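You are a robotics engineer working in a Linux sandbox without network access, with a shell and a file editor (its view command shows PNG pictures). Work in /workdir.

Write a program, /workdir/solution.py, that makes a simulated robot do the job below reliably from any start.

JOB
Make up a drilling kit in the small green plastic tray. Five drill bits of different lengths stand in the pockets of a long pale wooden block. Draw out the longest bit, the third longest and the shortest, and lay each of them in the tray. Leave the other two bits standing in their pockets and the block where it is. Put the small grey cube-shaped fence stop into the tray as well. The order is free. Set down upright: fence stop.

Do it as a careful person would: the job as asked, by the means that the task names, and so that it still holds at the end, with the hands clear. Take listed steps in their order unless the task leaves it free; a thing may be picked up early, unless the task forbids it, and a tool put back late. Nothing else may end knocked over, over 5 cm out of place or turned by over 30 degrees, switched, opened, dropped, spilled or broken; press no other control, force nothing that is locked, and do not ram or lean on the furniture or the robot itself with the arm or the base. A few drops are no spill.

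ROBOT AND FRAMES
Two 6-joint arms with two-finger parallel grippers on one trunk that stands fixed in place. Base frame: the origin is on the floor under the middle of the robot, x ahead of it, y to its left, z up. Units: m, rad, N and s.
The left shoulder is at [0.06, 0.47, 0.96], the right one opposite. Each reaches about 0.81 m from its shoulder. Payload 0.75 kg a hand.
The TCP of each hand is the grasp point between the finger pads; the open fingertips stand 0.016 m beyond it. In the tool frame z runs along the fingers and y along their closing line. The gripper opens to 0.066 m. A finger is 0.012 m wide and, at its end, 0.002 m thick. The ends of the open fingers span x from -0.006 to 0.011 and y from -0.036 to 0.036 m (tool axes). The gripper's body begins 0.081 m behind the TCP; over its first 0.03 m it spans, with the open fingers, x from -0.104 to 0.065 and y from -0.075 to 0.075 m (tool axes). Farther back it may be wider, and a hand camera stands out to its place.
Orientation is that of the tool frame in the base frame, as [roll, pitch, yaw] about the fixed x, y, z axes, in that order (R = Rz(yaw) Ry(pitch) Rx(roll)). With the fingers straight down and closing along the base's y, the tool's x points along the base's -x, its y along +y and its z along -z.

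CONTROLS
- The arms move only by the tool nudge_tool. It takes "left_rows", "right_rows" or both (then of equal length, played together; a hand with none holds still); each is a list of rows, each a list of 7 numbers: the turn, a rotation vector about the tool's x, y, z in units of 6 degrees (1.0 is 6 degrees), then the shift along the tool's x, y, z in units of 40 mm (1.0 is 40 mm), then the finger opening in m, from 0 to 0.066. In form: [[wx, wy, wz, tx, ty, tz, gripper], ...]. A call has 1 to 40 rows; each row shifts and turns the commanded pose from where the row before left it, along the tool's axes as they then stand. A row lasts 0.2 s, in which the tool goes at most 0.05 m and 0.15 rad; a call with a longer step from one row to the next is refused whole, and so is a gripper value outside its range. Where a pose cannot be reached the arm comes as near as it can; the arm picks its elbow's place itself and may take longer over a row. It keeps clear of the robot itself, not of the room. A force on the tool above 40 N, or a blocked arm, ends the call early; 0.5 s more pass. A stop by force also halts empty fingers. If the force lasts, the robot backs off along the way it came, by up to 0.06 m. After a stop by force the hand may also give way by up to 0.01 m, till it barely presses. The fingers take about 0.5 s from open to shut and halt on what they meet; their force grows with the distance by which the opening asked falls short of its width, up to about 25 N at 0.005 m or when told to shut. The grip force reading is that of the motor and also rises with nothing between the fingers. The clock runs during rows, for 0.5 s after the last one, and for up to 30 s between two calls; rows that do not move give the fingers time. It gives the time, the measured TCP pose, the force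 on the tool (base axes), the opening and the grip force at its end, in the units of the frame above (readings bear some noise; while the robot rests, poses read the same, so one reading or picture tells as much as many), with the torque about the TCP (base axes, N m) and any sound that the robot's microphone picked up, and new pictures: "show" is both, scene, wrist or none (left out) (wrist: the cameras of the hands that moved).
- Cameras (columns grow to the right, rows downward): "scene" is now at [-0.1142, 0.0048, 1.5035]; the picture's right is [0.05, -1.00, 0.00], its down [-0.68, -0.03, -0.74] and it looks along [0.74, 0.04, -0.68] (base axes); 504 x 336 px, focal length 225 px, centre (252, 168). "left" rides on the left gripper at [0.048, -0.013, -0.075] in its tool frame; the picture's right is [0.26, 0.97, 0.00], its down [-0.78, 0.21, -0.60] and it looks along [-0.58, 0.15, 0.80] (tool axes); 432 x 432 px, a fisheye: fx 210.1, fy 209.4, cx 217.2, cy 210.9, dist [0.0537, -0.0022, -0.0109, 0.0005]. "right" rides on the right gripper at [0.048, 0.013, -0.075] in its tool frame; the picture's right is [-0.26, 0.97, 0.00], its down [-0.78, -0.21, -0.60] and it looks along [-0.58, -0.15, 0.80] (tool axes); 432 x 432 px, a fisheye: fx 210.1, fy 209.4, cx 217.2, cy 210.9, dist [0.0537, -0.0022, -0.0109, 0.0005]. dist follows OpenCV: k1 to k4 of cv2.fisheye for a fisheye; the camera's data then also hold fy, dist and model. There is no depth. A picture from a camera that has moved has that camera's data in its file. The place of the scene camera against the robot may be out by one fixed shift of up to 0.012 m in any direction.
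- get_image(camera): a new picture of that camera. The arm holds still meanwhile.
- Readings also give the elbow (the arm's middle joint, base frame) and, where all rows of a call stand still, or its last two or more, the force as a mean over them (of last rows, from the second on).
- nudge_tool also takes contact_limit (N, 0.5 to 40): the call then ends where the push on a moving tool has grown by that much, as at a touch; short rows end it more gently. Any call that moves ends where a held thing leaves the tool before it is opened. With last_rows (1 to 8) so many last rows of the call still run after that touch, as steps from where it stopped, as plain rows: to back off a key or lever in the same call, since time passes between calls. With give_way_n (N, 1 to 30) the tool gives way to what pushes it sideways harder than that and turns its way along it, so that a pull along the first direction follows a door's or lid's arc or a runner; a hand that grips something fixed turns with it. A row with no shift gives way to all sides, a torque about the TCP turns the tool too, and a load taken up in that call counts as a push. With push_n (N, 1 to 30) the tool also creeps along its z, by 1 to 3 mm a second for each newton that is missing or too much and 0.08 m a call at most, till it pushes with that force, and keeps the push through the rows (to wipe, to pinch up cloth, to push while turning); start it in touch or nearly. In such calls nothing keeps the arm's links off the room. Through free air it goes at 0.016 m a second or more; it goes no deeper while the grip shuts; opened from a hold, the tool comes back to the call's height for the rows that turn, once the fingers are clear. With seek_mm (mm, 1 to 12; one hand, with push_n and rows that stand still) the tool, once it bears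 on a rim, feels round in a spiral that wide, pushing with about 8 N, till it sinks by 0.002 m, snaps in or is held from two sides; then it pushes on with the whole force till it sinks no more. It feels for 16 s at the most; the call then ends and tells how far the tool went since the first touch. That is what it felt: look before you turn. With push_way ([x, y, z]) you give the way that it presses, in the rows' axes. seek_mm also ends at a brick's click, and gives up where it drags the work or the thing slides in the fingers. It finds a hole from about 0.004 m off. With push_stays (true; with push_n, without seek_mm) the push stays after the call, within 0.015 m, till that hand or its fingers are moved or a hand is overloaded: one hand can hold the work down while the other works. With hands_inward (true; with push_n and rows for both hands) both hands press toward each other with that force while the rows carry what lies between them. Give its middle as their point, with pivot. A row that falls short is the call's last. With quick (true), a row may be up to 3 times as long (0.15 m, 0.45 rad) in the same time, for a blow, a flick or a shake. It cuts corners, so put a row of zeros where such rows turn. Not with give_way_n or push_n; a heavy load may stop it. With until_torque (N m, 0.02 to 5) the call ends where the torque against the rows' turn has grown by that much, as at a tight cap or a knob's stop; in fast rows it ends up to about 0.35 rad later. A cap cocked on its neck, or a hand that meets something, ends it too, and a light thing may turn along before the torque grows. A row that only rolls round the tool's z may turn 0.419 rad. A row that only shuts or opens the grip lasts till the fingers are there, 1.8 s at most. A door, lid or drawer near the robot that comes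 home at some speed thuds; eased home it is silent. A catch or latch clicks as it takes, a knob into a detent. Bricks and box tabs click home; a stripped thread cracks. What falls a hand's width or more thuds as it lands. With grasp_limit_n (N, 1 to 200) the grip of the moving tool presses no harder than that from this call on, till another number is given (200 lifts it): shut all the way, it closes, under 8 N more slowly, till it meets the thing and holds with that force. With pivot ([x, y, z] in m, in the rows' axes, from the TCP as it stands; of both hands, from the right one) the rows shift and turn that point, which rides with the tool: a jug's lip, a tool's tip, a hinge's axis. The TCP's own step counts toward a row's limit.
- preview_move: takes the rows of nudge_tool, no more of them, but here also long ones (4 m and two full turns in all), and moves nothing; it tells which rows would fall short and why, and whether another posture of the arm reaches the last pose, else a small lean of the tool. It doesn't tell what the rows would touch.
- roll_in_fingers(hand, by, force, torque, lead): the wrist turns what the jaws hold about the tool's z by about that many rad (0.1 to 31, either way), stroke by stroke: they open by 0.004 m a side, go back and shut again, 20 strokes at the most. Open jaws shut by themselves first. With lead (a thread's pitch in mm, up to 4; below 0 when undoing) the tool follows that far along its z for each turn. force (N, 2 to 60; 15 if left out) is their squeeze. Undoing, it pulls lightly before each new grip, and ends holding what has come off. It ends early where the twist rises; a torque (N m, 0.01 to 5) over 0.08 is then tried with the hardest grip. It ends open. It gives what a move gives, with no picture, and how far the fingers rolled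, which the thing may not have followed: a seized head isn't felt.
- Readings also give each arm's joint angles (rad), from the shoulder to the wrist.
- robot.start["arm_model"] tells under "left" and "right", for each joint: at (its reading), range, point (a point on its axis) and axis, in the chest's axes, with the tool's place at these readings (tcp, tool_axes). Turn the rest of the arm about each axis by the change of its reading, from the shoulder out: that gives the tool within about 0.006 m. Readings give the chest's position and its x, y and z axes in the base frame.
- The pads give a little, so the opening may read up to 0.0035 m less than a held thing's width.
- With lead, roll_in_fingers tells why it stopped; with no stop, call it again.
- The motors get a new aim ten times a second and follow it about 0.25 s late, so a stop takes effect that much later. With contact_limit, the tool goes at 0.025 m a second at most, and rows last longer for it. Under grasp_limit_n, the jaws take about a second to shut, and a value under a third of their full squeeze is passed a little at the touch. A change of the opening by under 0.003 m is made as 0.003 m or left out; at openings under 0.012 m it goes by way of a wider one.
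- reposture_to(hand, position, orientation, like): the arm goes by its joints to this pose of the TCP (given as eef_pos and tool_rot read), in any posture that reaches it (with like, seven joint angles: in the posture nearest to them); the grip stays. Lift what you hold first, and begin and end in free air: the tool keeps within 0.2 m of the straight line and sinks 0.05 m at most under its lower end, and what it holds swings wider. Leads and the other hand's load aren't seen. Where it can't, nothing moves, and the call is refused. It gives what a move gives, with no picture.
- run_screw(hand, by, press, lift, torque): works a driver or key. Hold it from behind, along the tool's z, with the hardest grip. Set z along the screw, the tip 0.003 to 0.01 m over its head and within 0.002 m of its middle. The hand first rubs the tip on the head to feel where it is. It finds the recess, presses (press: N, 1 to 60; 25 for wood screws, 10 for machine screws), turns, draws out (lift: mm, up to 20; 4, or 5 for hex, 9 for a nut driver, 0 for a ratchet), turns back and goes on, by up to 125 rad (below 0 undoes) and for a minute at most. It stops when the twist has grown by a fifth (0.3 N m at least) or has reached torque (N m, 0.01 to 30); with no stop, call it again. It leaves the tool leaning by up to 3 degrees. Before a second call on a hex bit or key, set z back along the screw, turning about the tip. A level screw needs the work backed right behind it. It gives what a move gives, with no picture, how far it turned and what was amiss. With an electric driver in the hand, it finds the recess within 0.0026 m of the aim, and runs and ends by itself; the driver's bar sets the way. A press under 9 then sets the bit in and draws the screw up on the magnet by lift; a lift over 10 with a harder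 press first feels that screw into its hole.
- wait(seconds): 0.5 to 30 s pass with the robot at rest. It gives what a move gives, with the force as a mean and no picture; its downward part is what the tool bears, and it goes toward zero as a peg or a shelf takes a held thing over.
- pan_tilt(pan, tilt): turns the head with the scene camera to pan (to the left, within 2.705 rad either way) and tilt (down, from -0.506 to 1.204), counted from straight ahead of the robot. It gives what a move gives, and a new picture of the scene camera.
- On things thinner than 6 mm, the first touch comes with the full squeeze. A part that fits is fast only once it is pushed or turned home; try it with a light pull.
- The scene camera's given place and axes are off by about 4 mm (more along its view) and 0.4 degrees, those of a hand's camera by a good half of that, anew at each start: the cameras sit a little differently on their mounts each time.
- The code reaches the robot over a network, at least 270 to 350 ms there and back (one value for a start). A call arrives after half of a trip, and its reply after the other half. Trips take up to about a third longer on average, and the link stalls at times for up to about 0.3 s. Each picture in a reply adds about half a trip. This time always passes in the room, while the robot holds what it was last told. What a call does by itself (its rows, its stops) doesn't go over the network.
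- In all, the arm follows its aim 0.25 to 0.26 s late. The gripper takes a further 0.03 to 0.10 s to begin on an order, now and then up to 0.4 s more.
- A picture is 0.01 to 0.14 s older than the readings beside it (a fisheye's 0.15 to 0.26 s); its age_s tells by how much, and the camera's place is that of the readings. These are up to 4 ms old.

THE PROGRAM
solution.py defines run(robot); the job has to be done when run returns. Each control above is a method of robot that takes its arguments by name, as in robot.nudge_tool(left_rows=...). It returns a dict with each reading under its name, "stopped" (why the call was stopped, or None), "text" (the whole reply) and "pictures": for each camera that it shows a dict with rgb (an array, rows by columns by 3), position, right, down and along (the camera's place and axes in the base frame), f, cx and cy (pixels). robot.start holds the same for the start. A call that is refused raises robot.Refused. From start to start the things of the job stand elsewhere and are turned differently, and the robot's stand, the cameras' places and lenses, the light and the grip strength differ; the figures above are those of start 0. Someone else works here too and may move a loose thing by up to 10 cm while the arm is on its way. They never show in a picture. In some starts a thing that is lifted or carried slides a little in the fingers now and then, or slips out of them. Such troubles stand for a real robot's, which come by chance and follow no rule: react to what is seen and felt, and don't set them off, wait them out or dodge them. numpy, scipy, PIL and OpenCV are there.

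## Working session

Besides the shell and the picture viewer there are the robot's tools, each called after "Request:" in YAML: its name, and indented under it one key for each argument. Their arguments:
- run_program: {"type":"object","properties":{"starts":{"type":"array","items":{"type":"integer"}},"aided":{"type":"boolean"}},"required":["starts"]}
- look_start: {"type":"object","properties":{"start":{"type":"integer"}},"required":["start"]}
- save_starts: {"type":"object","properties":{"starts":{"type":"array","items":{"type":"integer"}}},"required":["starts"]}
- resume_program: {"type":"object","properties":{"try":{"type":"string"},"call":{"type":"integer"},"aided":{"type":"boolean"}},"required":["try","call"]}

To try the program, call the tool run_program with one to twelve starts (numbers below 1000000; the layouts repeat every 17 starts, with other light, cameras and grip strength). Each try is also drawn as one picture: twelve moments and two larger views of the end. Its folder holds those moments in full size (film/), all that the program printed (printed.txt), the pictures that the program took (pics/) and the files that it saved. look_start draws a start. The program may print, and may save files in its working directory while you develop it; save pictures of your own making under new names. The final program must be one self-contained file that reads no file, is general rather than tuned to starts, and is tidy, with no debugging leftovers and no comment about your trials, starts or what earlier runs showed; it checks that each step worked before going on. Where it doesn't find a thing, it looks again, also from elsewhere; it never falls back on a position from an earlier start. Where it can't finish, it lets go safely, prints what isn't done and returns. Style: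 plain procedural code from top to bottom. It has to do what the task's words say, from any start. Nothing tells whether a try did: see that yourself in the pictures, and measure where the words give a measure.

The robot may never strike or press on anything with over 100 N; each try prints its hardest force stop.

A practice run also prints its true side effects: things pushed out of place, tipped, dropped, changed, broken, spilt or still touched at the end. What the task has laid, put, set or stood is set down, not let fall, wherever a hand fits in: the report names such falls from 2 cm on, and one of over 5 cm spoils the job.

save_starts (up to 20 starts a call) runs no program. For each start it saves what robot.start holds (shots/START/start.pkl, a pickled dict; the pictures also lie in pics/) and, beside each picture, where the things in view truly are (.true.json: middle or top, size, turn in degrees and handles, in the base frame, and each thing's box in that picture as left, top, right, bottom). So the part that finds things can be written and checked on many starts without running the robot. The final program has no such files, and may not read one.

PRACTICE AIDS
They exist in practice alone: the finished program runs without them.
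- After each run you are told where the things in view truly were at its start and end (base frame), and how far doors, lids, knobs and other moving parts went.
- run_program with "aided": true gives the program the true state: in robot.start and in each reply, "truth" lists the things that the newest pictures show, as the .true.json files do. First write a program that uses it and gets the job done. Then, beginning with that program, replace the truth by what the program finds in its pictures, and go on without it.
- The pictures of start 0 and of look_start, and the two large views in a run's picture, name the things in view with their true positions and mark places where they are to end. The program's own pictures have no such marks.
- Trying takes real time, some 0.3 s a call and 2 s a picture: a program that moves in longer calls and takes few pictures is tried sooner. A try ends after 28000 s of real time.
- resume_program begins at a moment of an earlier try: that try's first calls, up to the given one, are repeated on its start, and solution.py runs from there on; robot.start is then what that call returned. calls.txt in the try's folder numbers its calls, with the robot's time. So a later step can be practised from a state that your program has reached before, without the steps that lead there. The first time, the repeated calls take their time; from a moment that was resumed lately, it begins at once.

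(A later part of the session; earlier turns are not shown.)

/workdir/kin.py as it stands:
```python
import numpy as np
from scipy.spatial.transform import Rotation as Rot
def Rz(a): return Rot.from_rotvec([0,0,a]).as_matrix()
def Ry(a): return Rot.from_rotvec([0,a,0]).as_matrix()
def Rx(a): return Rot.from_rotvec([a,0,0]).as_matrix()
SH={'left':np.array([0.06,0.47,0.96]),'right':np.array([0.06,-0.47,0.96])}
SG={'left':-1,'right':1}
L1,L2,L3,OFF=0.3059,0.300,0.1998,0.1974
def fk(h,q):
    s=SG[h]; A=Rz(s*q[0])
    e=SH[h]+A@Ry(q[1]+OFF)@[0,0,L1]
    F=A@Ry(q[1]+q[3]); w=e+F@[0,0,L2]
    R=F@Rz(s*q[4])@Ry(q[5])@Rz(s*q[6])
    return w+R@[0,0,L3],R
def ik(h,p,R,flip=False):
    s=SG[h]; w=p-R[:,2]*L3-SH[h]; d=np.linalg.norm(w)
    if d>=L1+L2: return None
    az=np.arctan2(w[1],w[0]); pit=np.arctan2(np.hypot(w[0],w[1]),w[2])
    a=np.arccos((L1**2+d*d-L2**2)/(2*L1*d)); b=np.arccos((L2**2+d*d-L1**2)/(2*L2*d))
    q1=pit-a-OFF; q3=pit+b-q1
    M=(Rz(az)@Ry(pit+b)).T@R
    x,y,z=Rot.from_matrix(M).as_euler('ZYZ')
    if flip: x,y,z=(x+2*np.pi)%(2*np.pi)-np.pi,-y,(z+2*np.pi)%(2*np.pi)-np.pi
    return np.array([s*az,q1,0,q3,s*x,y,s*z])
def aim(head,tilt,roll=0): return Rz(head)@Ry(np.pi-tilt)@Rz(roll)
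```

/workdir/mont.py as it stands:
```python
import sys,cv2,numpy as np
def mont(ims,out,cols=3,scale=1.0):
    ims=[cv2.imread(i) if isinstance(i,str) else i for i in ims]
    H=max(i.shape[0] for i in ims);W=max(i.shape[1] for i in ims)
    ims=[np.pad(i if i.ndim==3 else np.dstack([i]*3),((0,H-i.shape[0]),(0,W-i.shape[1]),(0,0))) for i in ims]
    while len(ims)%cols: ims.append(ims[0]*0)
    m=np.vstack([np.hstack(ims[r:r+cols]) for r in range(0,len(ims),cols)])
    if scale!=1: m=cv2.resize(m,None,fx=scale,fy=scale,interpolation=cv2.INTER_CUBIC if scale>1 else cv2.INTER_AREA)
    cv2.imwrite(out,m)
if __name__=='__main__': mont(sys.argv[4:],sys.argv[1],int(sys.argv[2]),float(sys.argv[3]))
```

View /workdir/my/m.png

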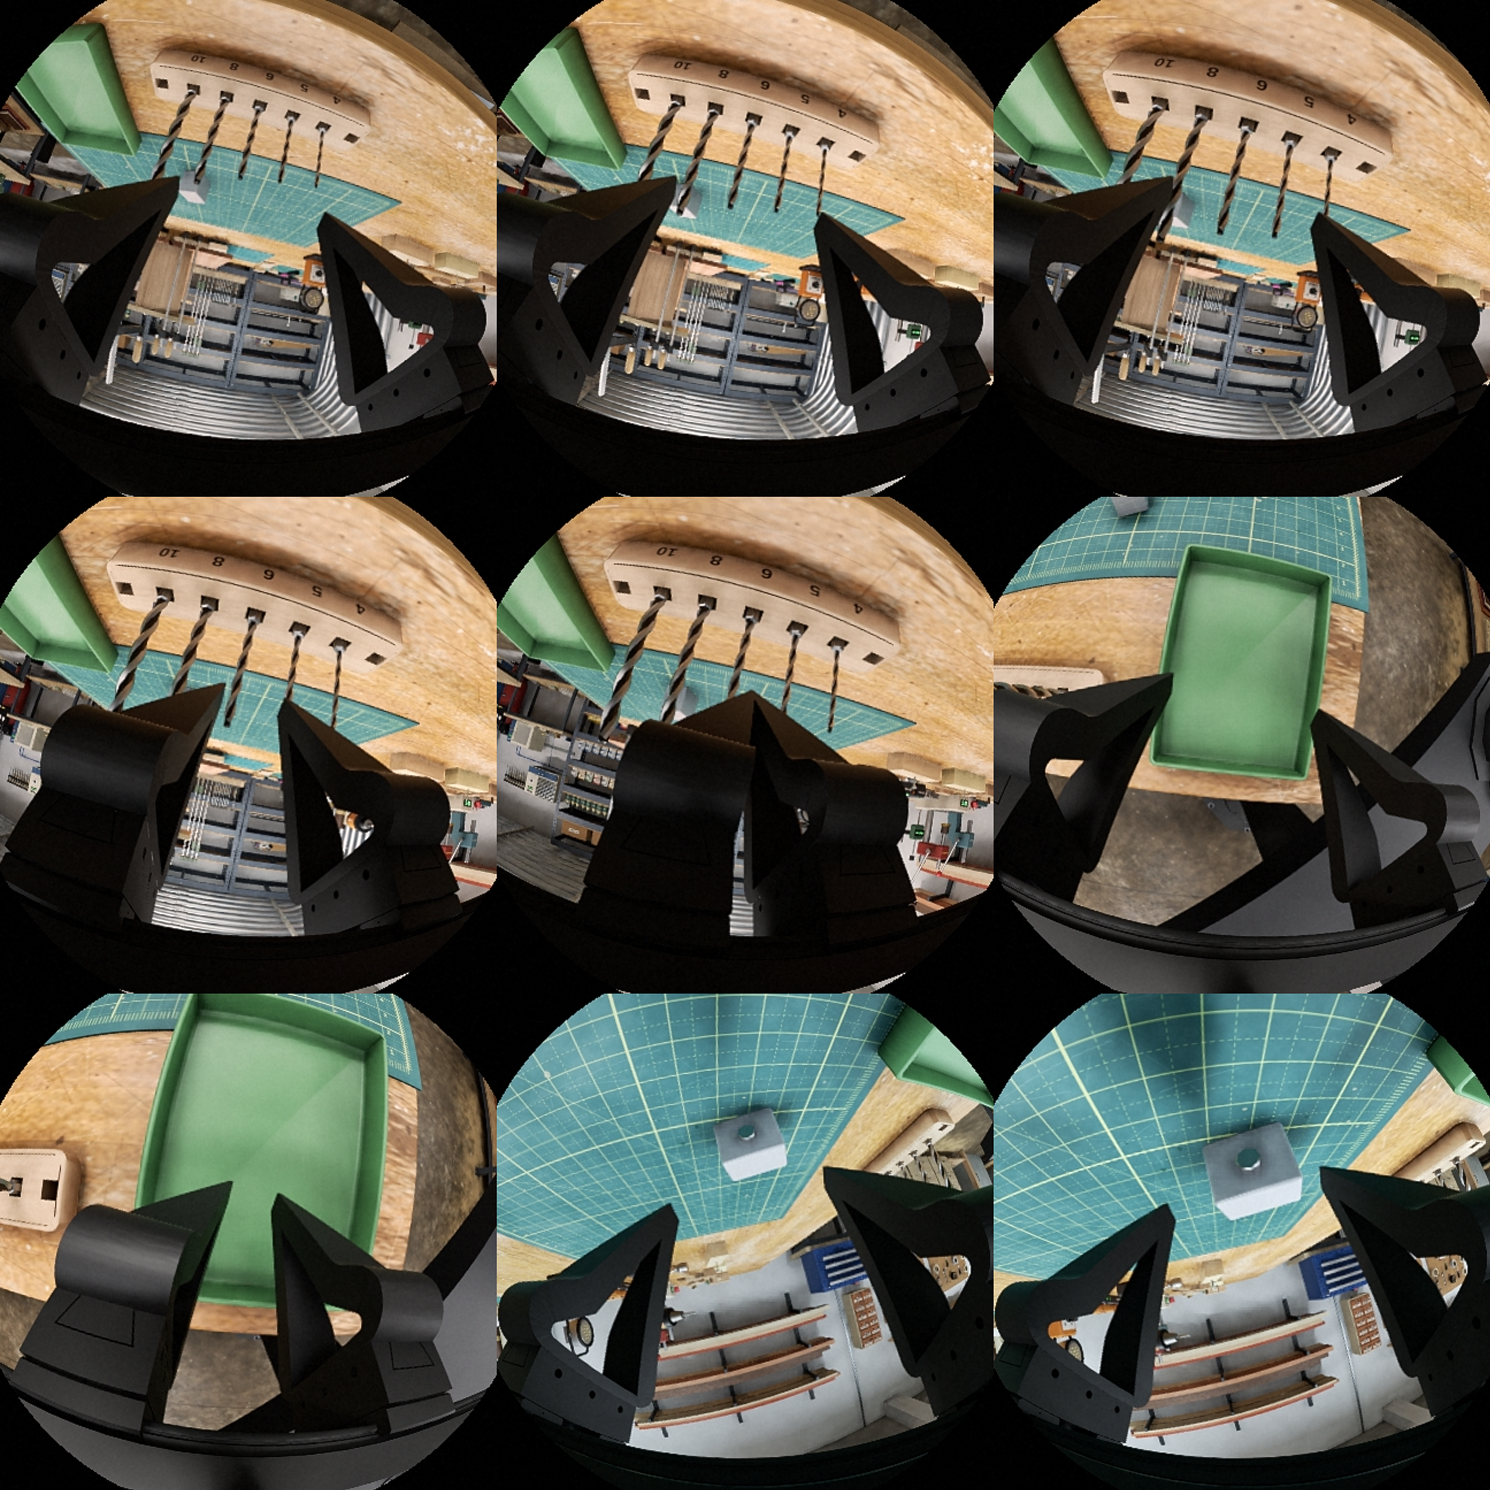

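```bash
cd /workdir; cat > camlib.py <<'EOF'
import numpy as np, cv2, pickle, json
from scipy.spatial.transform import Rotation as Rot
from scipy.optimize import least_squares
def cam_axes(pic):
    M=np.array([pic['right'],pic['down'],pic['along']],float).T
    u,_,v=np.linalg.svd(M); return u@v
def to_pix(pic,X):
    X=np.asarray(X,float); x,y,z=X[...,0],X[...,1],X[...,2]
    if pic.get('model')=='fisheye':
        r=np.hypot(x,y)+1e-12; t=np.arctan2(r,z); k=pic['dist']; t2=t*t
        s=t*(1+t2*(k[0]+t2*(k[1]+t2*(k[2]+t2*k[3]))))/r
    else: s=1/np.maximum(z,1e-6)
    return np.stack([pic['cx']+pic['f']*x*s,pic['cy']+pic.get('fy',pic['f'])*y*s],-1)
def proj(pic,P,C=None,M=None):
    C=np.asarray(pic['position']) if C is None else C; M=cam_axes(pic) if M is None else M
    return to_pix(pic,(np.asarray(P)-C)@M)
def rays(pic,uv):
    uv=np.asarray(uv,float); x=(uv[...,0]-pic['cx'])/pic['f']; y=(uv[...,1]-pic['cy'])/pic.get('fy',pic['f'])
    if pic.get('model')=='fisheye':
        d=np.hypot(x,y)+1e-12; t=d.copy(); k=pic['dist']
        for _ in range(8):
            t2=t*t; t=d/(1+t2*(k[0]+t2*(k[1]+t2*(k[2]+t2*k[3]))))
        return np.stack([x/d*np.sin(t),y/d*np.sin(t),np.cos(t)],-1)
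    v=np.stack([x,y,np.ones_like(x)],-1); return v/np.linalg.norm(v,axis=-1,keepdims=True)
def loadpic(path):
    p=json.load(open(path.replace('.png','.json'))); p['rgb']=cv2.imread(path)[:,:,::-1].copy()
    for k in ('position','right','down','along'): p[k]=np.array(p[k])
    return p
EOF
python3 -c "
import cv2
from mont import mont
a=cv2.imread('runs/003_start11/pics/008_left.png')[20:240,80:370]
a=cv2.resize(a,None,fx=4,fy=4,interpolation=cv2.INTER_CUBIC)
b=cv2.imread('runs/003_start11/pics/031_right.png')[100:210,160:290]
b=cv2.resize(b,None,fx=4,fy=4,interpolation=cv2.INTER_CUBIC)
c=cv2.imread('runs/003_start11/pics/020_left.png')[130:240,160:290]
c=cv2.resize(c,None,fx=4,fy=4,interpolation=cv2.INTER_CUBIC)
import numpy as np
cv2.imwrite('my/m.png',np.hstack([a,np.vstack([b,c])]))
"
python3 -c "
import pickle
L=pickle.load(open('runs/003_start11/log.pkl','rb'))
for t,r in L:
    if r.get('pictures'):
        print(t,list(r['pictures']),[(x['name'],x.get('box'),[k for k in x if k not in ('name','centre','size','yaw','tilt','foot_top_z','box','top')]) for x in r['truth']][:3])
print(L[4][1].keys()); print(L[4][1]['text'][-300:])
"
```

```text
pan ['scene'] [('10 mm drill bit', None, []), ('kit tray', None, []), ('6 mm drill bit', None, [])]
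zero ['left'] [('10 mm drill bit', None, []), ('kit tray', None, []), ('6 mm drill bit', None, [])]
fwd ['scene', 'left'] [('10 mm drill bit', None, []), ('kit tray', None, []), ('6 mm drill bit', None, [])]
fwd ['scene', 'left'] [('10 mm drill bit', None, []), ('kit tray', None, []), ('6 mm drill bit', None, [])]
narrow ['left'] [('10 mm drill bit', None, []), ('kit tray', None, []), ('6 mm drill bit', None, [])]
shut ['left'] [('10 mm drill bit', None, []), ('kit tray', None, []), ('6 mm drill bit', None, [])]
zero ['scene', 'left'] [('10 mm drill bit', None, []), ('kit tray', None, []), ('6 mm drill bit', None, [])]
down ['scene', 'left'] [('10 mm drill bit', None, []), ('kit tray', None, []), ('fence stop', None, [])]
zero ['scene', 'right'] [('10 mm drill bit', None, []), ('kit tray', None, []), ('6 mm drill bit', None, [])]
fwd ['scene', 'right'] [('10 mm drill bit', None, []), ('kit tray', None, []), ('6 mm drill bit', None, [])]
dict_keys(['stopped', 'text', 'time', 'left_eef_pos', 'left_tool_rot', 'left_ft_force', 'left_mean force', 'left_wrist_torque', 'left_finger_gap', 'left_finger_force', 'left_joint angles', 'left_elbow', 'right_eef_pos', 'right_tool_rot', 'right_ft_force', 'right_mean force', 'right_wrist_torque', 'right_finger_gap', 'right_finger_force', 'right_joint angles', 'right_elbow', "left joints allow a turn about the tool's z of", 'chest position', 'chest axes', 'head pan, tilt', 'truth', 'pictures'])
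ht_joint angles: [-0.476, -0.571, 0.0, 1.908, 0.08, 1.665, -0.461]
right_elbow: [-0.0389, -0.4189, 1.245]
left joints allow a turn about the tool's z of: [2.618, -3.316]
chest position: [0.0002, 0.0, 0.96]
chest axes: [[1.0, 0.0, 0.0], [0.0, 1.0, 0.0], [0.0, 0.0, 1.0]]
head pan, tilt: [0.002, 0.752]
```

View /workdir/my/m.png

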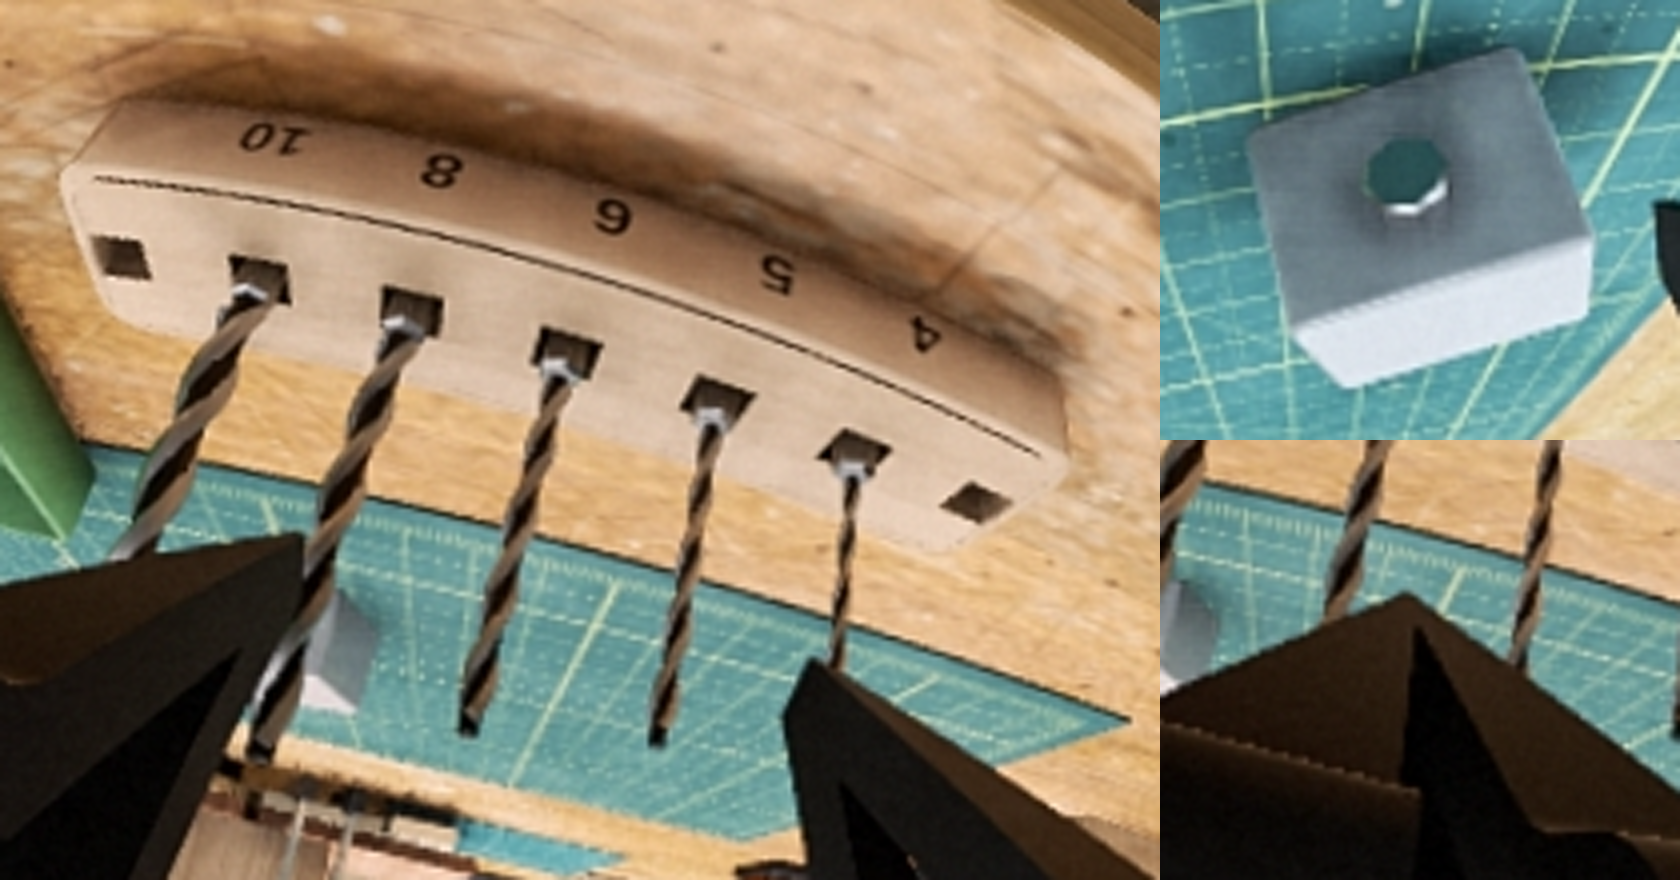

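```bash
cd /workdir; cat > t1.py <<'EOF'
from camlib import *
np.set_printoptions(precision=4,suppress=True,linewidth=150)
pic=loadpic('runs/003_start11/pics/008_left.png')
c=np.array([0.5445,0.092,0.884]); r=np.array([.7071,.7071,0])
uv=np.array([(122,257),(260,280),(413,312),(568,352),(718,400),(854,452),(977,503),(262,760),(470,733),(658,745)])/4+[80,20]
def fit(x):
    P=[c+r*k for k in (-x[6],-.06,-.03,0,.03,.06,x[6])]+[c+r*k+[0,0,z-.884] for k,z in((-.03,.972),(0,.96),(.03,.954))]
    return (proj(pic,P,pic['position']+x[:3],Rot.from_rotvec(x[3:6]).as_matrix()@cam_axes(pic))-uv).ravel()
s=least_squares(fit,[0]*6+[.09]); print(s.x[:3]*1000,np.degrees(s.x[3:6]),s.x[6],s.fun)
C=pic['position']+s.x[:3];M=Rot.from_rotvec(s.x[3:6]).as_matrix()@cam_axes(pic)
L=dict(pickle.load(open('runs/003_start11/log.pkl','rb'))[:6])
rd=L['fwd']; p=np.array(rd['left_eef_pos']);R=Rot.from_euler('xyz',rd['left_tool_rot']).as_matrix()
print('cam in tool',R.T@(pic['position']-p),R.T@cam_axes(pic))
print('tcp err',(C+M@cam_axes(pic).T@(p-pic['position'])-p)*1000)
def onz(u,z):
    d=M@rays(pic,np.array(u)/4+[80,20]); P=C+d*(z-C[2])/d[2]-c; return np.array([P@r,P@[.7071,-.7071,0]])*1000
print([onz(u,.884) for u in [(537,327),(603,342),(594,378),(530,362),(95,178),(1040,455)]])
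pic=loadpic('runs/003_start11/pics/031_right.png')
c=np.array([0.664,-0.124,0.863]); a=np.radians(-25); ex=np.array([np.cos(a),np.sin(a),0]);ey=np.array([-np.sin(a),np.cos(a),0])
uv=(np.array([(1248,130),(1522,45),(1595,235),(1290,330),(1342,392),(1590,313),(1406,173)])-[1160,0])/4+[160,100]
def fit(x):
    w=x[6]
    P=[c+ex*i*.025+ey*(.021-j*w)+[0,0,k*.042] for i,j,k in((1,1,0),(-1,1,0),(-1,1,1),(1,1,1),(1,0,1),(-1,0,1))]+[c-ey*.021+[0,0,x[7]]]
    return (proj(pic,P,pic['position']+x[:3],Rot.from_rotvec(x[3:6]).as_matrix()@cam_axes(pic))-uv).ravel()
s=least_squares(fit,[0]*6+[.034,.021]); print(s.x[:3]*1000,np.degrees(s.x[3:6]),s.x[6:],s.fun)
EOF
python3 t1.py
```

```text
[-0.4453  9.419   0.9924] [-0.2664  2.3375 -0.3743] 0.09034347611200681 [-0.1602 -0.0411  0.5687 -0.0961  0.0116 -0.0591 -0.085   0.2074 -0.1651  0.1159  0.1577 -0.1882 -0.1281 -0.1526 -0.1626  0.1454 -0.0907  0.1771
  0.0807 -0.1575]
cam in tool [ 0.0477 -0.0117 -0.0458] [[ 0.2572 -0.7762 -0.5756]
 [ 0.9663  0.2069  0.1529]
 [ 0.0005 -0.5956  0.8033]]
tcp err [-0.7558  9.0533 -1.0701]
[array([-6.8385, -4.7531]), array([ 5.4292, -5.9266]), array([6.4029, 5.0832]), array([-6.3068,  5.8579]), array([-90.5759, -21.3405]), array([ 90.004 , -21.3813])]
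[ 9.7043 -6.0694 17.2563] [-0.2655  3.7828 -0.3037] [0.0304 0.0285] [ 0.512  -0.1715 -1.5087 -0.2432  0.2272  0.4701  0.0532 -0.1561 -0.3542 -0.4665  0.8306  0.606   0.192  -0.0583]
```

```bash
cd /workdir; python3 -c "
import cv2,numpy as np
from mont import mont
o=[]
for n in ('024_left','025_left'):
    a=cv2.imread(f'runs/003_start11/pics/{n}.png')[140:390,20:420]
    a=(255*(a/255.)**0.45).astype(np.uint8)
    o.append(cv2.resize(a,None,fx=3,fy=3,interpolation=cv2.INTER_CUBIC))
mont(o,'my/m.png',1)
"
```

```text
(no output)
```

View /workdir/my/m.png

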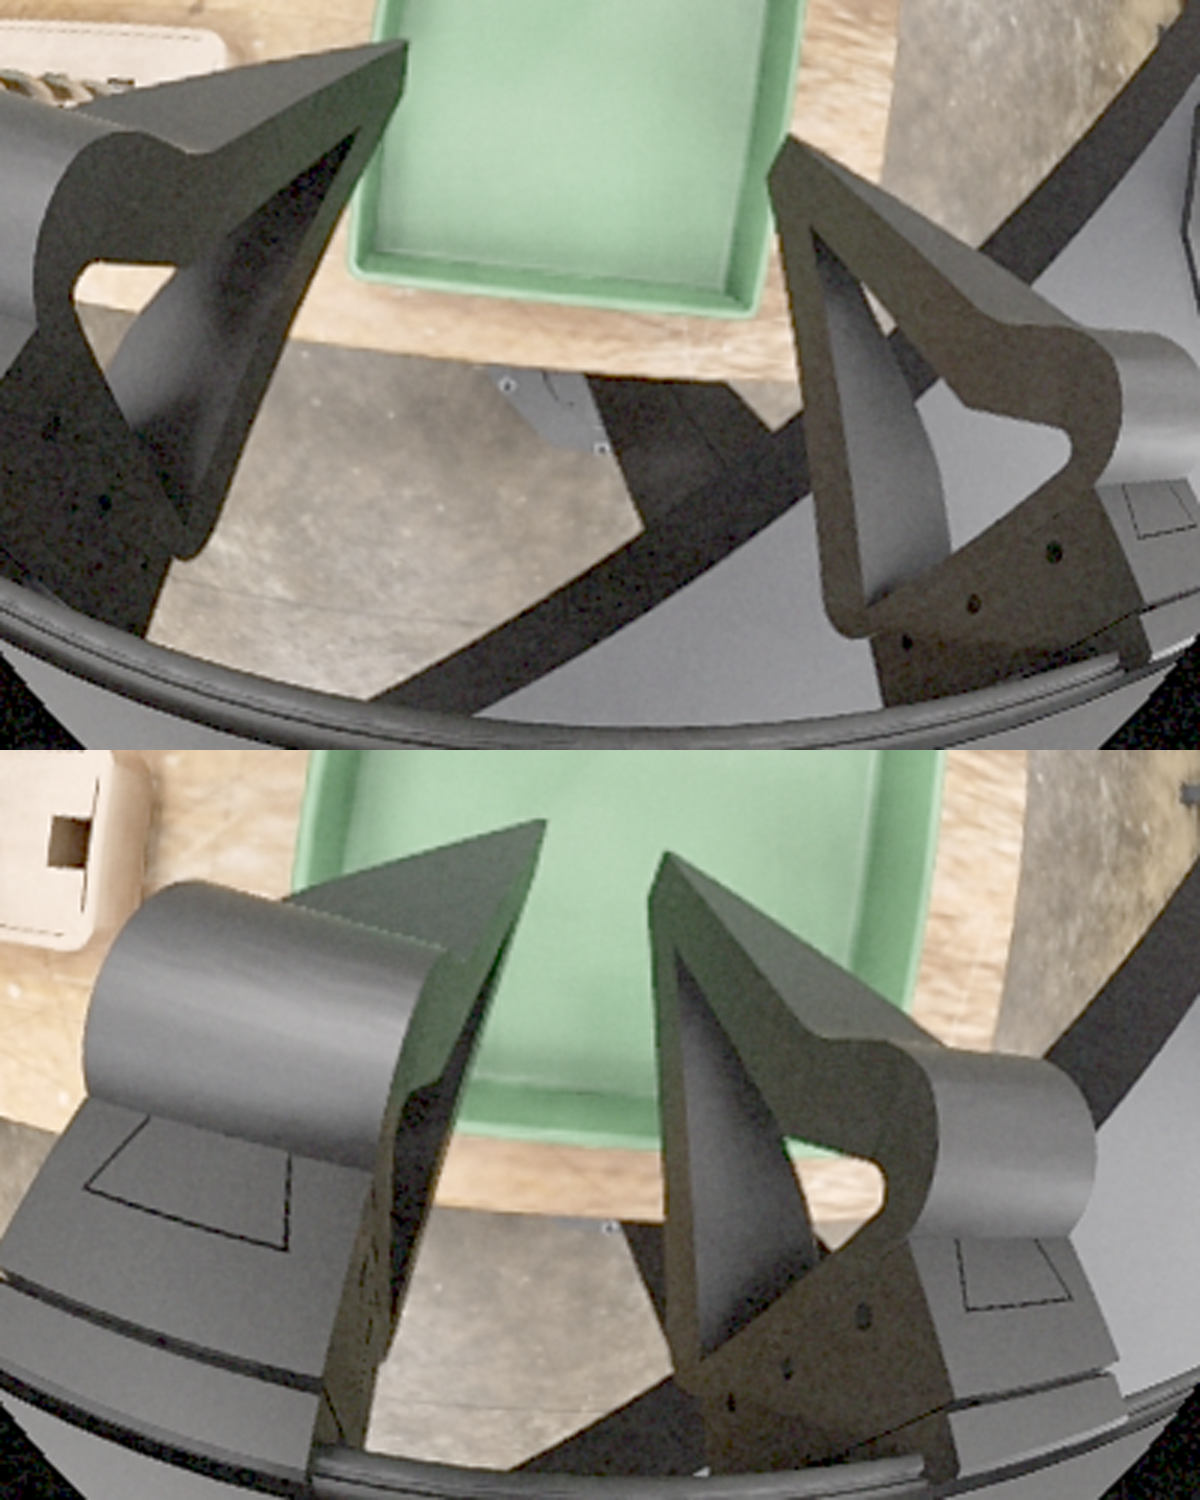

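```bash
cd /workdir; cat > t2.py <<'EOF'
from camlib import *
np.set_printoptions(precision=2,suppress=True,linewidth=150)
pic=loadpic('runs/003_start11/pics/024_left.png')
L=pickle.load(open('runs/003_start11/log.pkl','rb'))
rd=[r for t,r in L if t=='down'][0]; p=np.array(rd['left_eef_pos']);R=Rot.from_euler('xyz',rd['left_tool_rot']).as_matrix()
pp=rd['pictures']['left']; C=R.T@(pp['position']-p);M=R.T@cam_axes(pp);print(C*1000,M)
obs={'A':[(-33,407,42),(33,788,135),(-10,545,820),(10,665,852)],'B':[(-33,404,90),(33,767,180),(10,648,905)],'C':[(-33,358,127),(33,812,230),(10,677,950)],
'D':[(-33,197,155),(33,1003,322),(10,820,1036),(-10,465,960)],'E':[(-33,37,330),(33,1096,486),(10,910,1238),(-10,370,1170)],'F':[(-33,188,525),(33,866,607),(10,703,1357)],
'h2':[(33,974,604),(10,788,1368),(-33,53,428)],'h3':[(33,906,641),(10,732,1403),(-33,105,503)]}
K=list(obs)
def uvv(u,v): return np.array([u/3+20,(v%750)/3+140])
def f(x):
    o=[]
    for i,k in enumerate(K):
        for g,u,v in obs[k]:
            P=np.array([x[4+2*i],g+np.sign(g)*x[3],x[5+2*i]])/1000
            o+=list(proj(pic,P,C+[0,x[0]/1000,0],Rot.from_rotvec([x[1],0,x[2]]).as_matrix()@M)-uvv(u,v))
    return np.array(o)
s=least_squares(f,[0,0,0,0]+[0,0]*len(K)); print(s.x[0],np.degrees(s.x[1:3]),s.x[3],np.abs(s.fun).max())
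for i,k in enumerate(K): print(k,s.x[4+2*i:6+2*i])
x=s.x; C2=(C+[0,x[0]/1000,0])*1000; M2=Rot.from_rotvec([x[1],0,x[2]]).as_matrix()@M
def ony(u,v,y):
    d=M2@rays(pic,uvv(u,v)); return C2+d*(y-C2[1])/d[1]
print('inner outline',[ony(u,v,33)[[0,2]] for u,v in [(1060,327),(1110,360),(1120,420),(1150,640),(790,350),(825,610),(860,637)]])
A=np.array([x[4],0,x[5]]);D=np.array([x[10],0,x[11]]);E=np.array([x[12],0,x[13]])
n=np.cross(D-A,[0,1,0])
for u,v in [(283,900),(945,1045),(400,865),(800,945),(535,822),(672,853),(90,103),(1075,322)]:
    d=M2@rays(pic,uvv(u,v)); print(u,v,C2+d*((A-C2)@n)/(d@n))
for u,v in [(90,1098),(1070,1238)]:
    d=M2@rays(pic,uvv(u,v)); print(u,v,C2+d*(E[2]-C2[2])/d[2])
EOF
python3 t2.py
```

```text
[ 48.78 -12.61 -74.54] [[ 0.26 -0.77 -0.58]
 [ 0.97  0.21  0.15]
 [ 0.   -0.6   0.8 ]]
1.3634965328696846 [ 2.16 -0.21] 5.961431152826476 8.981496672229753
A [-2.5 40.2]
B [-13.81  39.17]
C [-5.79 10.83]
D [ 17.66 -34.62]
E [ 19.08 -56.06]
F [-16.03 -51.7 ]
h2 [  5.15 -58.2 ]
h3 [ -6.32 -58.08]
inner outline [array([ 26.84, -44.28]), array([ 29.05, -49.96]), array([ 27.25, -54.26]), array([ 22.37, -69.49]), array([-11.17, -13.2 ]), array([-15.35, -51.1 ]), array([ -9.69, -56.38])]
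283 900 [ 16.81 -31.96 -31.45]
945 1045 [ 15.99  35.56 -28.41]
400 865 [ 11.86 -26.17 -13.09]
800 945 [ 9.4  26.47 -3.94]
535 822 [ -1.42 -13.17  36.21]
672 853 [-2.92 15.19 41.76]
90 103 [ 16.8  -53.44 -31.42]
1075 322 [ 15.59  60.26 -26.94]
90 1098 [ 17.25 -34.59 -56.06]
1070 1238 [ 21.12  32.41 -56.06]
```

```bash
cd /workdir; cat > t3.py <<'EOF'
exec(open('t2.py').read().split('def f(x)')[0])
def f(x):
    o=[]
    for i,k in enumerate(K):
        for g,u,v in obs[k]:
            P=np.array([x[3+3*i],g+np.sign(g)*x[4+3*i],x[5+3*i]])/1000
            o+=list(proj(pic,P,C+[0,x[0]/1000,0],Rot.from_rotvec([x[1],0,x[2]]).as_matrix()@M)-uvv(u,v))
    return np.array(o)
s=least_squares(f,[0,0,0]+[0,0,0]*len(K),loss='soft_l1'); print(s.x[0],np.degrees(s.x[1:3]),np.round(s.fun,1))
for i,k in enumerate(K): print(k,s.x[3+3*i:6+3*i])
x=s.x; C2=(C+[0,x[0]/1000,0])*1000; M2=Rot.from_rotvec([x[1],0,x[2]]).as_matrix()@M
A=x[3:6];D=x[12:15];E=x[15:18]
n=np.cross(D-A,[0,1,0])
for u,v in [(283,900),(945,1045),(400,865),(800,945),(535,822),(672,853),(90,103),(1075,322)]:
    d=M2@rays(pic,uvv(u,v)); print(u,v,C2+d*((A-C2)@n)/(d@n))
for u,v in [(90,1098),(1070,1238)]:
    d=M2@rays(pic,uvv(u,v)); print(u,v,C2+d*(E[2]-C2[2])/d[2])
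EOF
python3 t3.py
```

```text
[ 48.78 -12.61 -74.54] [[ 0.26 -0.77 -0.58]
 [ 0.97  0.21  0.15]
 [ 0.   -0.6   0.8 ]]
-0.6338686419324117 [ 0.49 -0.23] [ 0.6 -0.3 -0.1  0.  -0.1  0.5  0.6  0.  -0.3  1.3  0.  -0.   0.1 -1.6 -0.   0.1 -0.1  0.2  0.1 -0.3 -0.  -1.3 -0.5  0.3  0.3  0.2  0.1  0.4 -1.1
 -2.7 -0.4  0.5 -0.8  0.3  0.2  0.1 -0.6 -1.5  0.2  0.1 -2.5  0.6 -0.2 -0.2 12.7 -0.9  0.5 16.9 -0.2 -0.2  9.1 -1.   0.6 11.7]
A [ 5.83  0.59 21.28]
B [-3.31  0.12 19.78]
C [-0.09  2.35  1.52]
D [ 18.14   5.6  -35.41]
E [ 17.38   7.84 -55.07]
F [-16.82   5.93 -51.78]
h2 [-12.42  19.65 -54.03]
h3 [-24.33  17.33 -54.56]
283 900 [ 17.3  -32.39 -31.54]
945 1045 [ 17.31  32.98 -31.56]
400 865 [ 13.97 -25.61 -16.22]
800 945 [ 12.88  23.01 -11.19]
535 822 [  6.27 -12.13  19.26]
672 853 [ 5.77 11.58 21.57]
90 103 [ 17.11 -53.76 -30.64]
1075 322 [ 17.24  56.06 -31.27]
90 1098 [ 16.71 -36.42 -55.07]
1070 1238 [ 17.47  36.79 -55.07]
```

```bash
cd /workdir; cat > explore2.py <<'EOF'
import pickle
np.set_printoptions(precision=4,suppress=True,linewidth=170)
LOG=[]; AIM={}; LAST={}
def pose(r,h): return np.array(r[h+'_eef_pos']),Rot.from_euler('xyz',r[h+'_tool_rot']).as_matrix()
def goto(robot,h,p,R):
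    q=ik(h,p,R)
    if q is None: print('unreach',p); return None
    q[6]=np.clip(q[6],-3.0,3.0); p,R=fk(h,q)
    r=robot.reposture_to(hand=h,position=list(map(float,p)),orientation=list(map(float,Rot.from_matrix(R).as_euler('xyz'))),like=list(map(float,q)))
    AIM[h]=(p,R); LOG.append(('goto',h,AIM[h],r)); return r
def go(robot,h,p,R,g,tag,show='wrist',step=0.015):
    p0,R0=AIM[h]; w=Rot.from_matrix(R0.T@R).as_rotvec()
    n=int(max(1,np.ceil(np.linalg.norm(p-p0)/step),np.ceil(np.linalg.norm(w)/0.1)))
    rows=[]
    for i in range(n):
        Ri=R0@Rot.from_rotvec(w*i/n).as_matrix()
        rows.append([*map(float,np.degrees(w/n)/6),*map(float,Ri.T@(p-p0)/n/0.04),g])
    r=robot.nudge_tool(**{h+'_rows':rows+[[0]*6+[g]]*2},show=show); AIM[h]=(p,R); LOG.append((tag,h,AIM[h],r))
    if r['stopped']: print(tag,r['stopped'])
    return r
def run(robot):
    d=np.radians; rng=np.random.default_rng(int(robot.start['left_eef_pos'][0]*1e4))
    goto(robot,'right',np.array([0.25,-0.55,1.12]),aim(0,d(10)))
    goto(robot,'left',np.array([0.25,0.55,1.12]),aim(0,d(10)))
    r=robot.pan_tilt(pan=0.0,tilt=0.75); LOG.append(('scene',None,None,r))
    T={t['name']:t for t in robot.start['truth']+r['truth'] if 'centre' in t}
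    row=np.array([.7071,.7071,0]);u=np.array([.7071,-.7071,0])
    c=np.array(T['10 mm drill bit']['centre'])+row*0.06; c[2]=0.93
    R=aim(d(-45),d(47)); p=c-R[:,2]*0.11+[0,0,0.03]+rng.normal(0,0.005,3)
    goto(robot,'left',p,R); go(robot,'left',p,R,0.066,'survey')
    k=rng.choice([-.06,0,.06])
    p=c+row*k-u*0.055+[0,0,0.02]; go(robot,'left',p,R,0.021,'pre')
    for dz in (0.01,0.01,0.01,0.04):
        p=p+[0,0,dz]; go(robot,'left',p,R,0.021,'up','none')
    c=np.array(T['kit tray']['centre']); R=aim(d(-50),d(37),np.pi); p=c-u*0.04+[0,0,0.13]
    goto(robot,'left',p,R); p,R=AIM['left']; go(robot,'left',p,R,0.008,'tray')
    p=p-[0,0,0.075]; go(robot,'left',p,R,0.008,'traylow')
    p=p+[0,0,0.12]; go(robot,'left',p,R,0.066,'up','none')
    goto(robot,'left',np.array([0.25,0.55,1.12]),aim(0,d(10)))
    r=robot.get_image(camera='scene'); LOG.append(('scene2',None,None,r))
    T.update({t['name']:t for t in r['truth'] if 'centre' in t})
    s=np.array(T['fence stop']['centre']); az=np.degrees(np.arctan2(s[1]+.47,s[0]-.06))
    hd=az+(T['fence stop']['yaw']-az+45)%90-45
    R=aim(d(az),d(30)); p=s-R[:,2]*0.13
    goto(robot,'right',p,R); go(robot,'right',p,R,0.066,'stop')
    R=aim(d(hd),d(20 if np.hypot(s[1]+.47,s[0]-.06)<.6 else 45)); p=s-R[:,2]*0.075
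    if ik('right',p,R) is not None: go(robot,'right',p,R,0.066,'stopnear')
    R=aim(d(45),d(30)); p=c+u*0.04+[0,0,0.11]
    go(robot,'right',p,R,0.05,'rtray')
    pickle.dump(LOG,open('log.pkl','wb'))
EOF
cat kin.py explore2.py > solution.py
```

```text
(no output)
```

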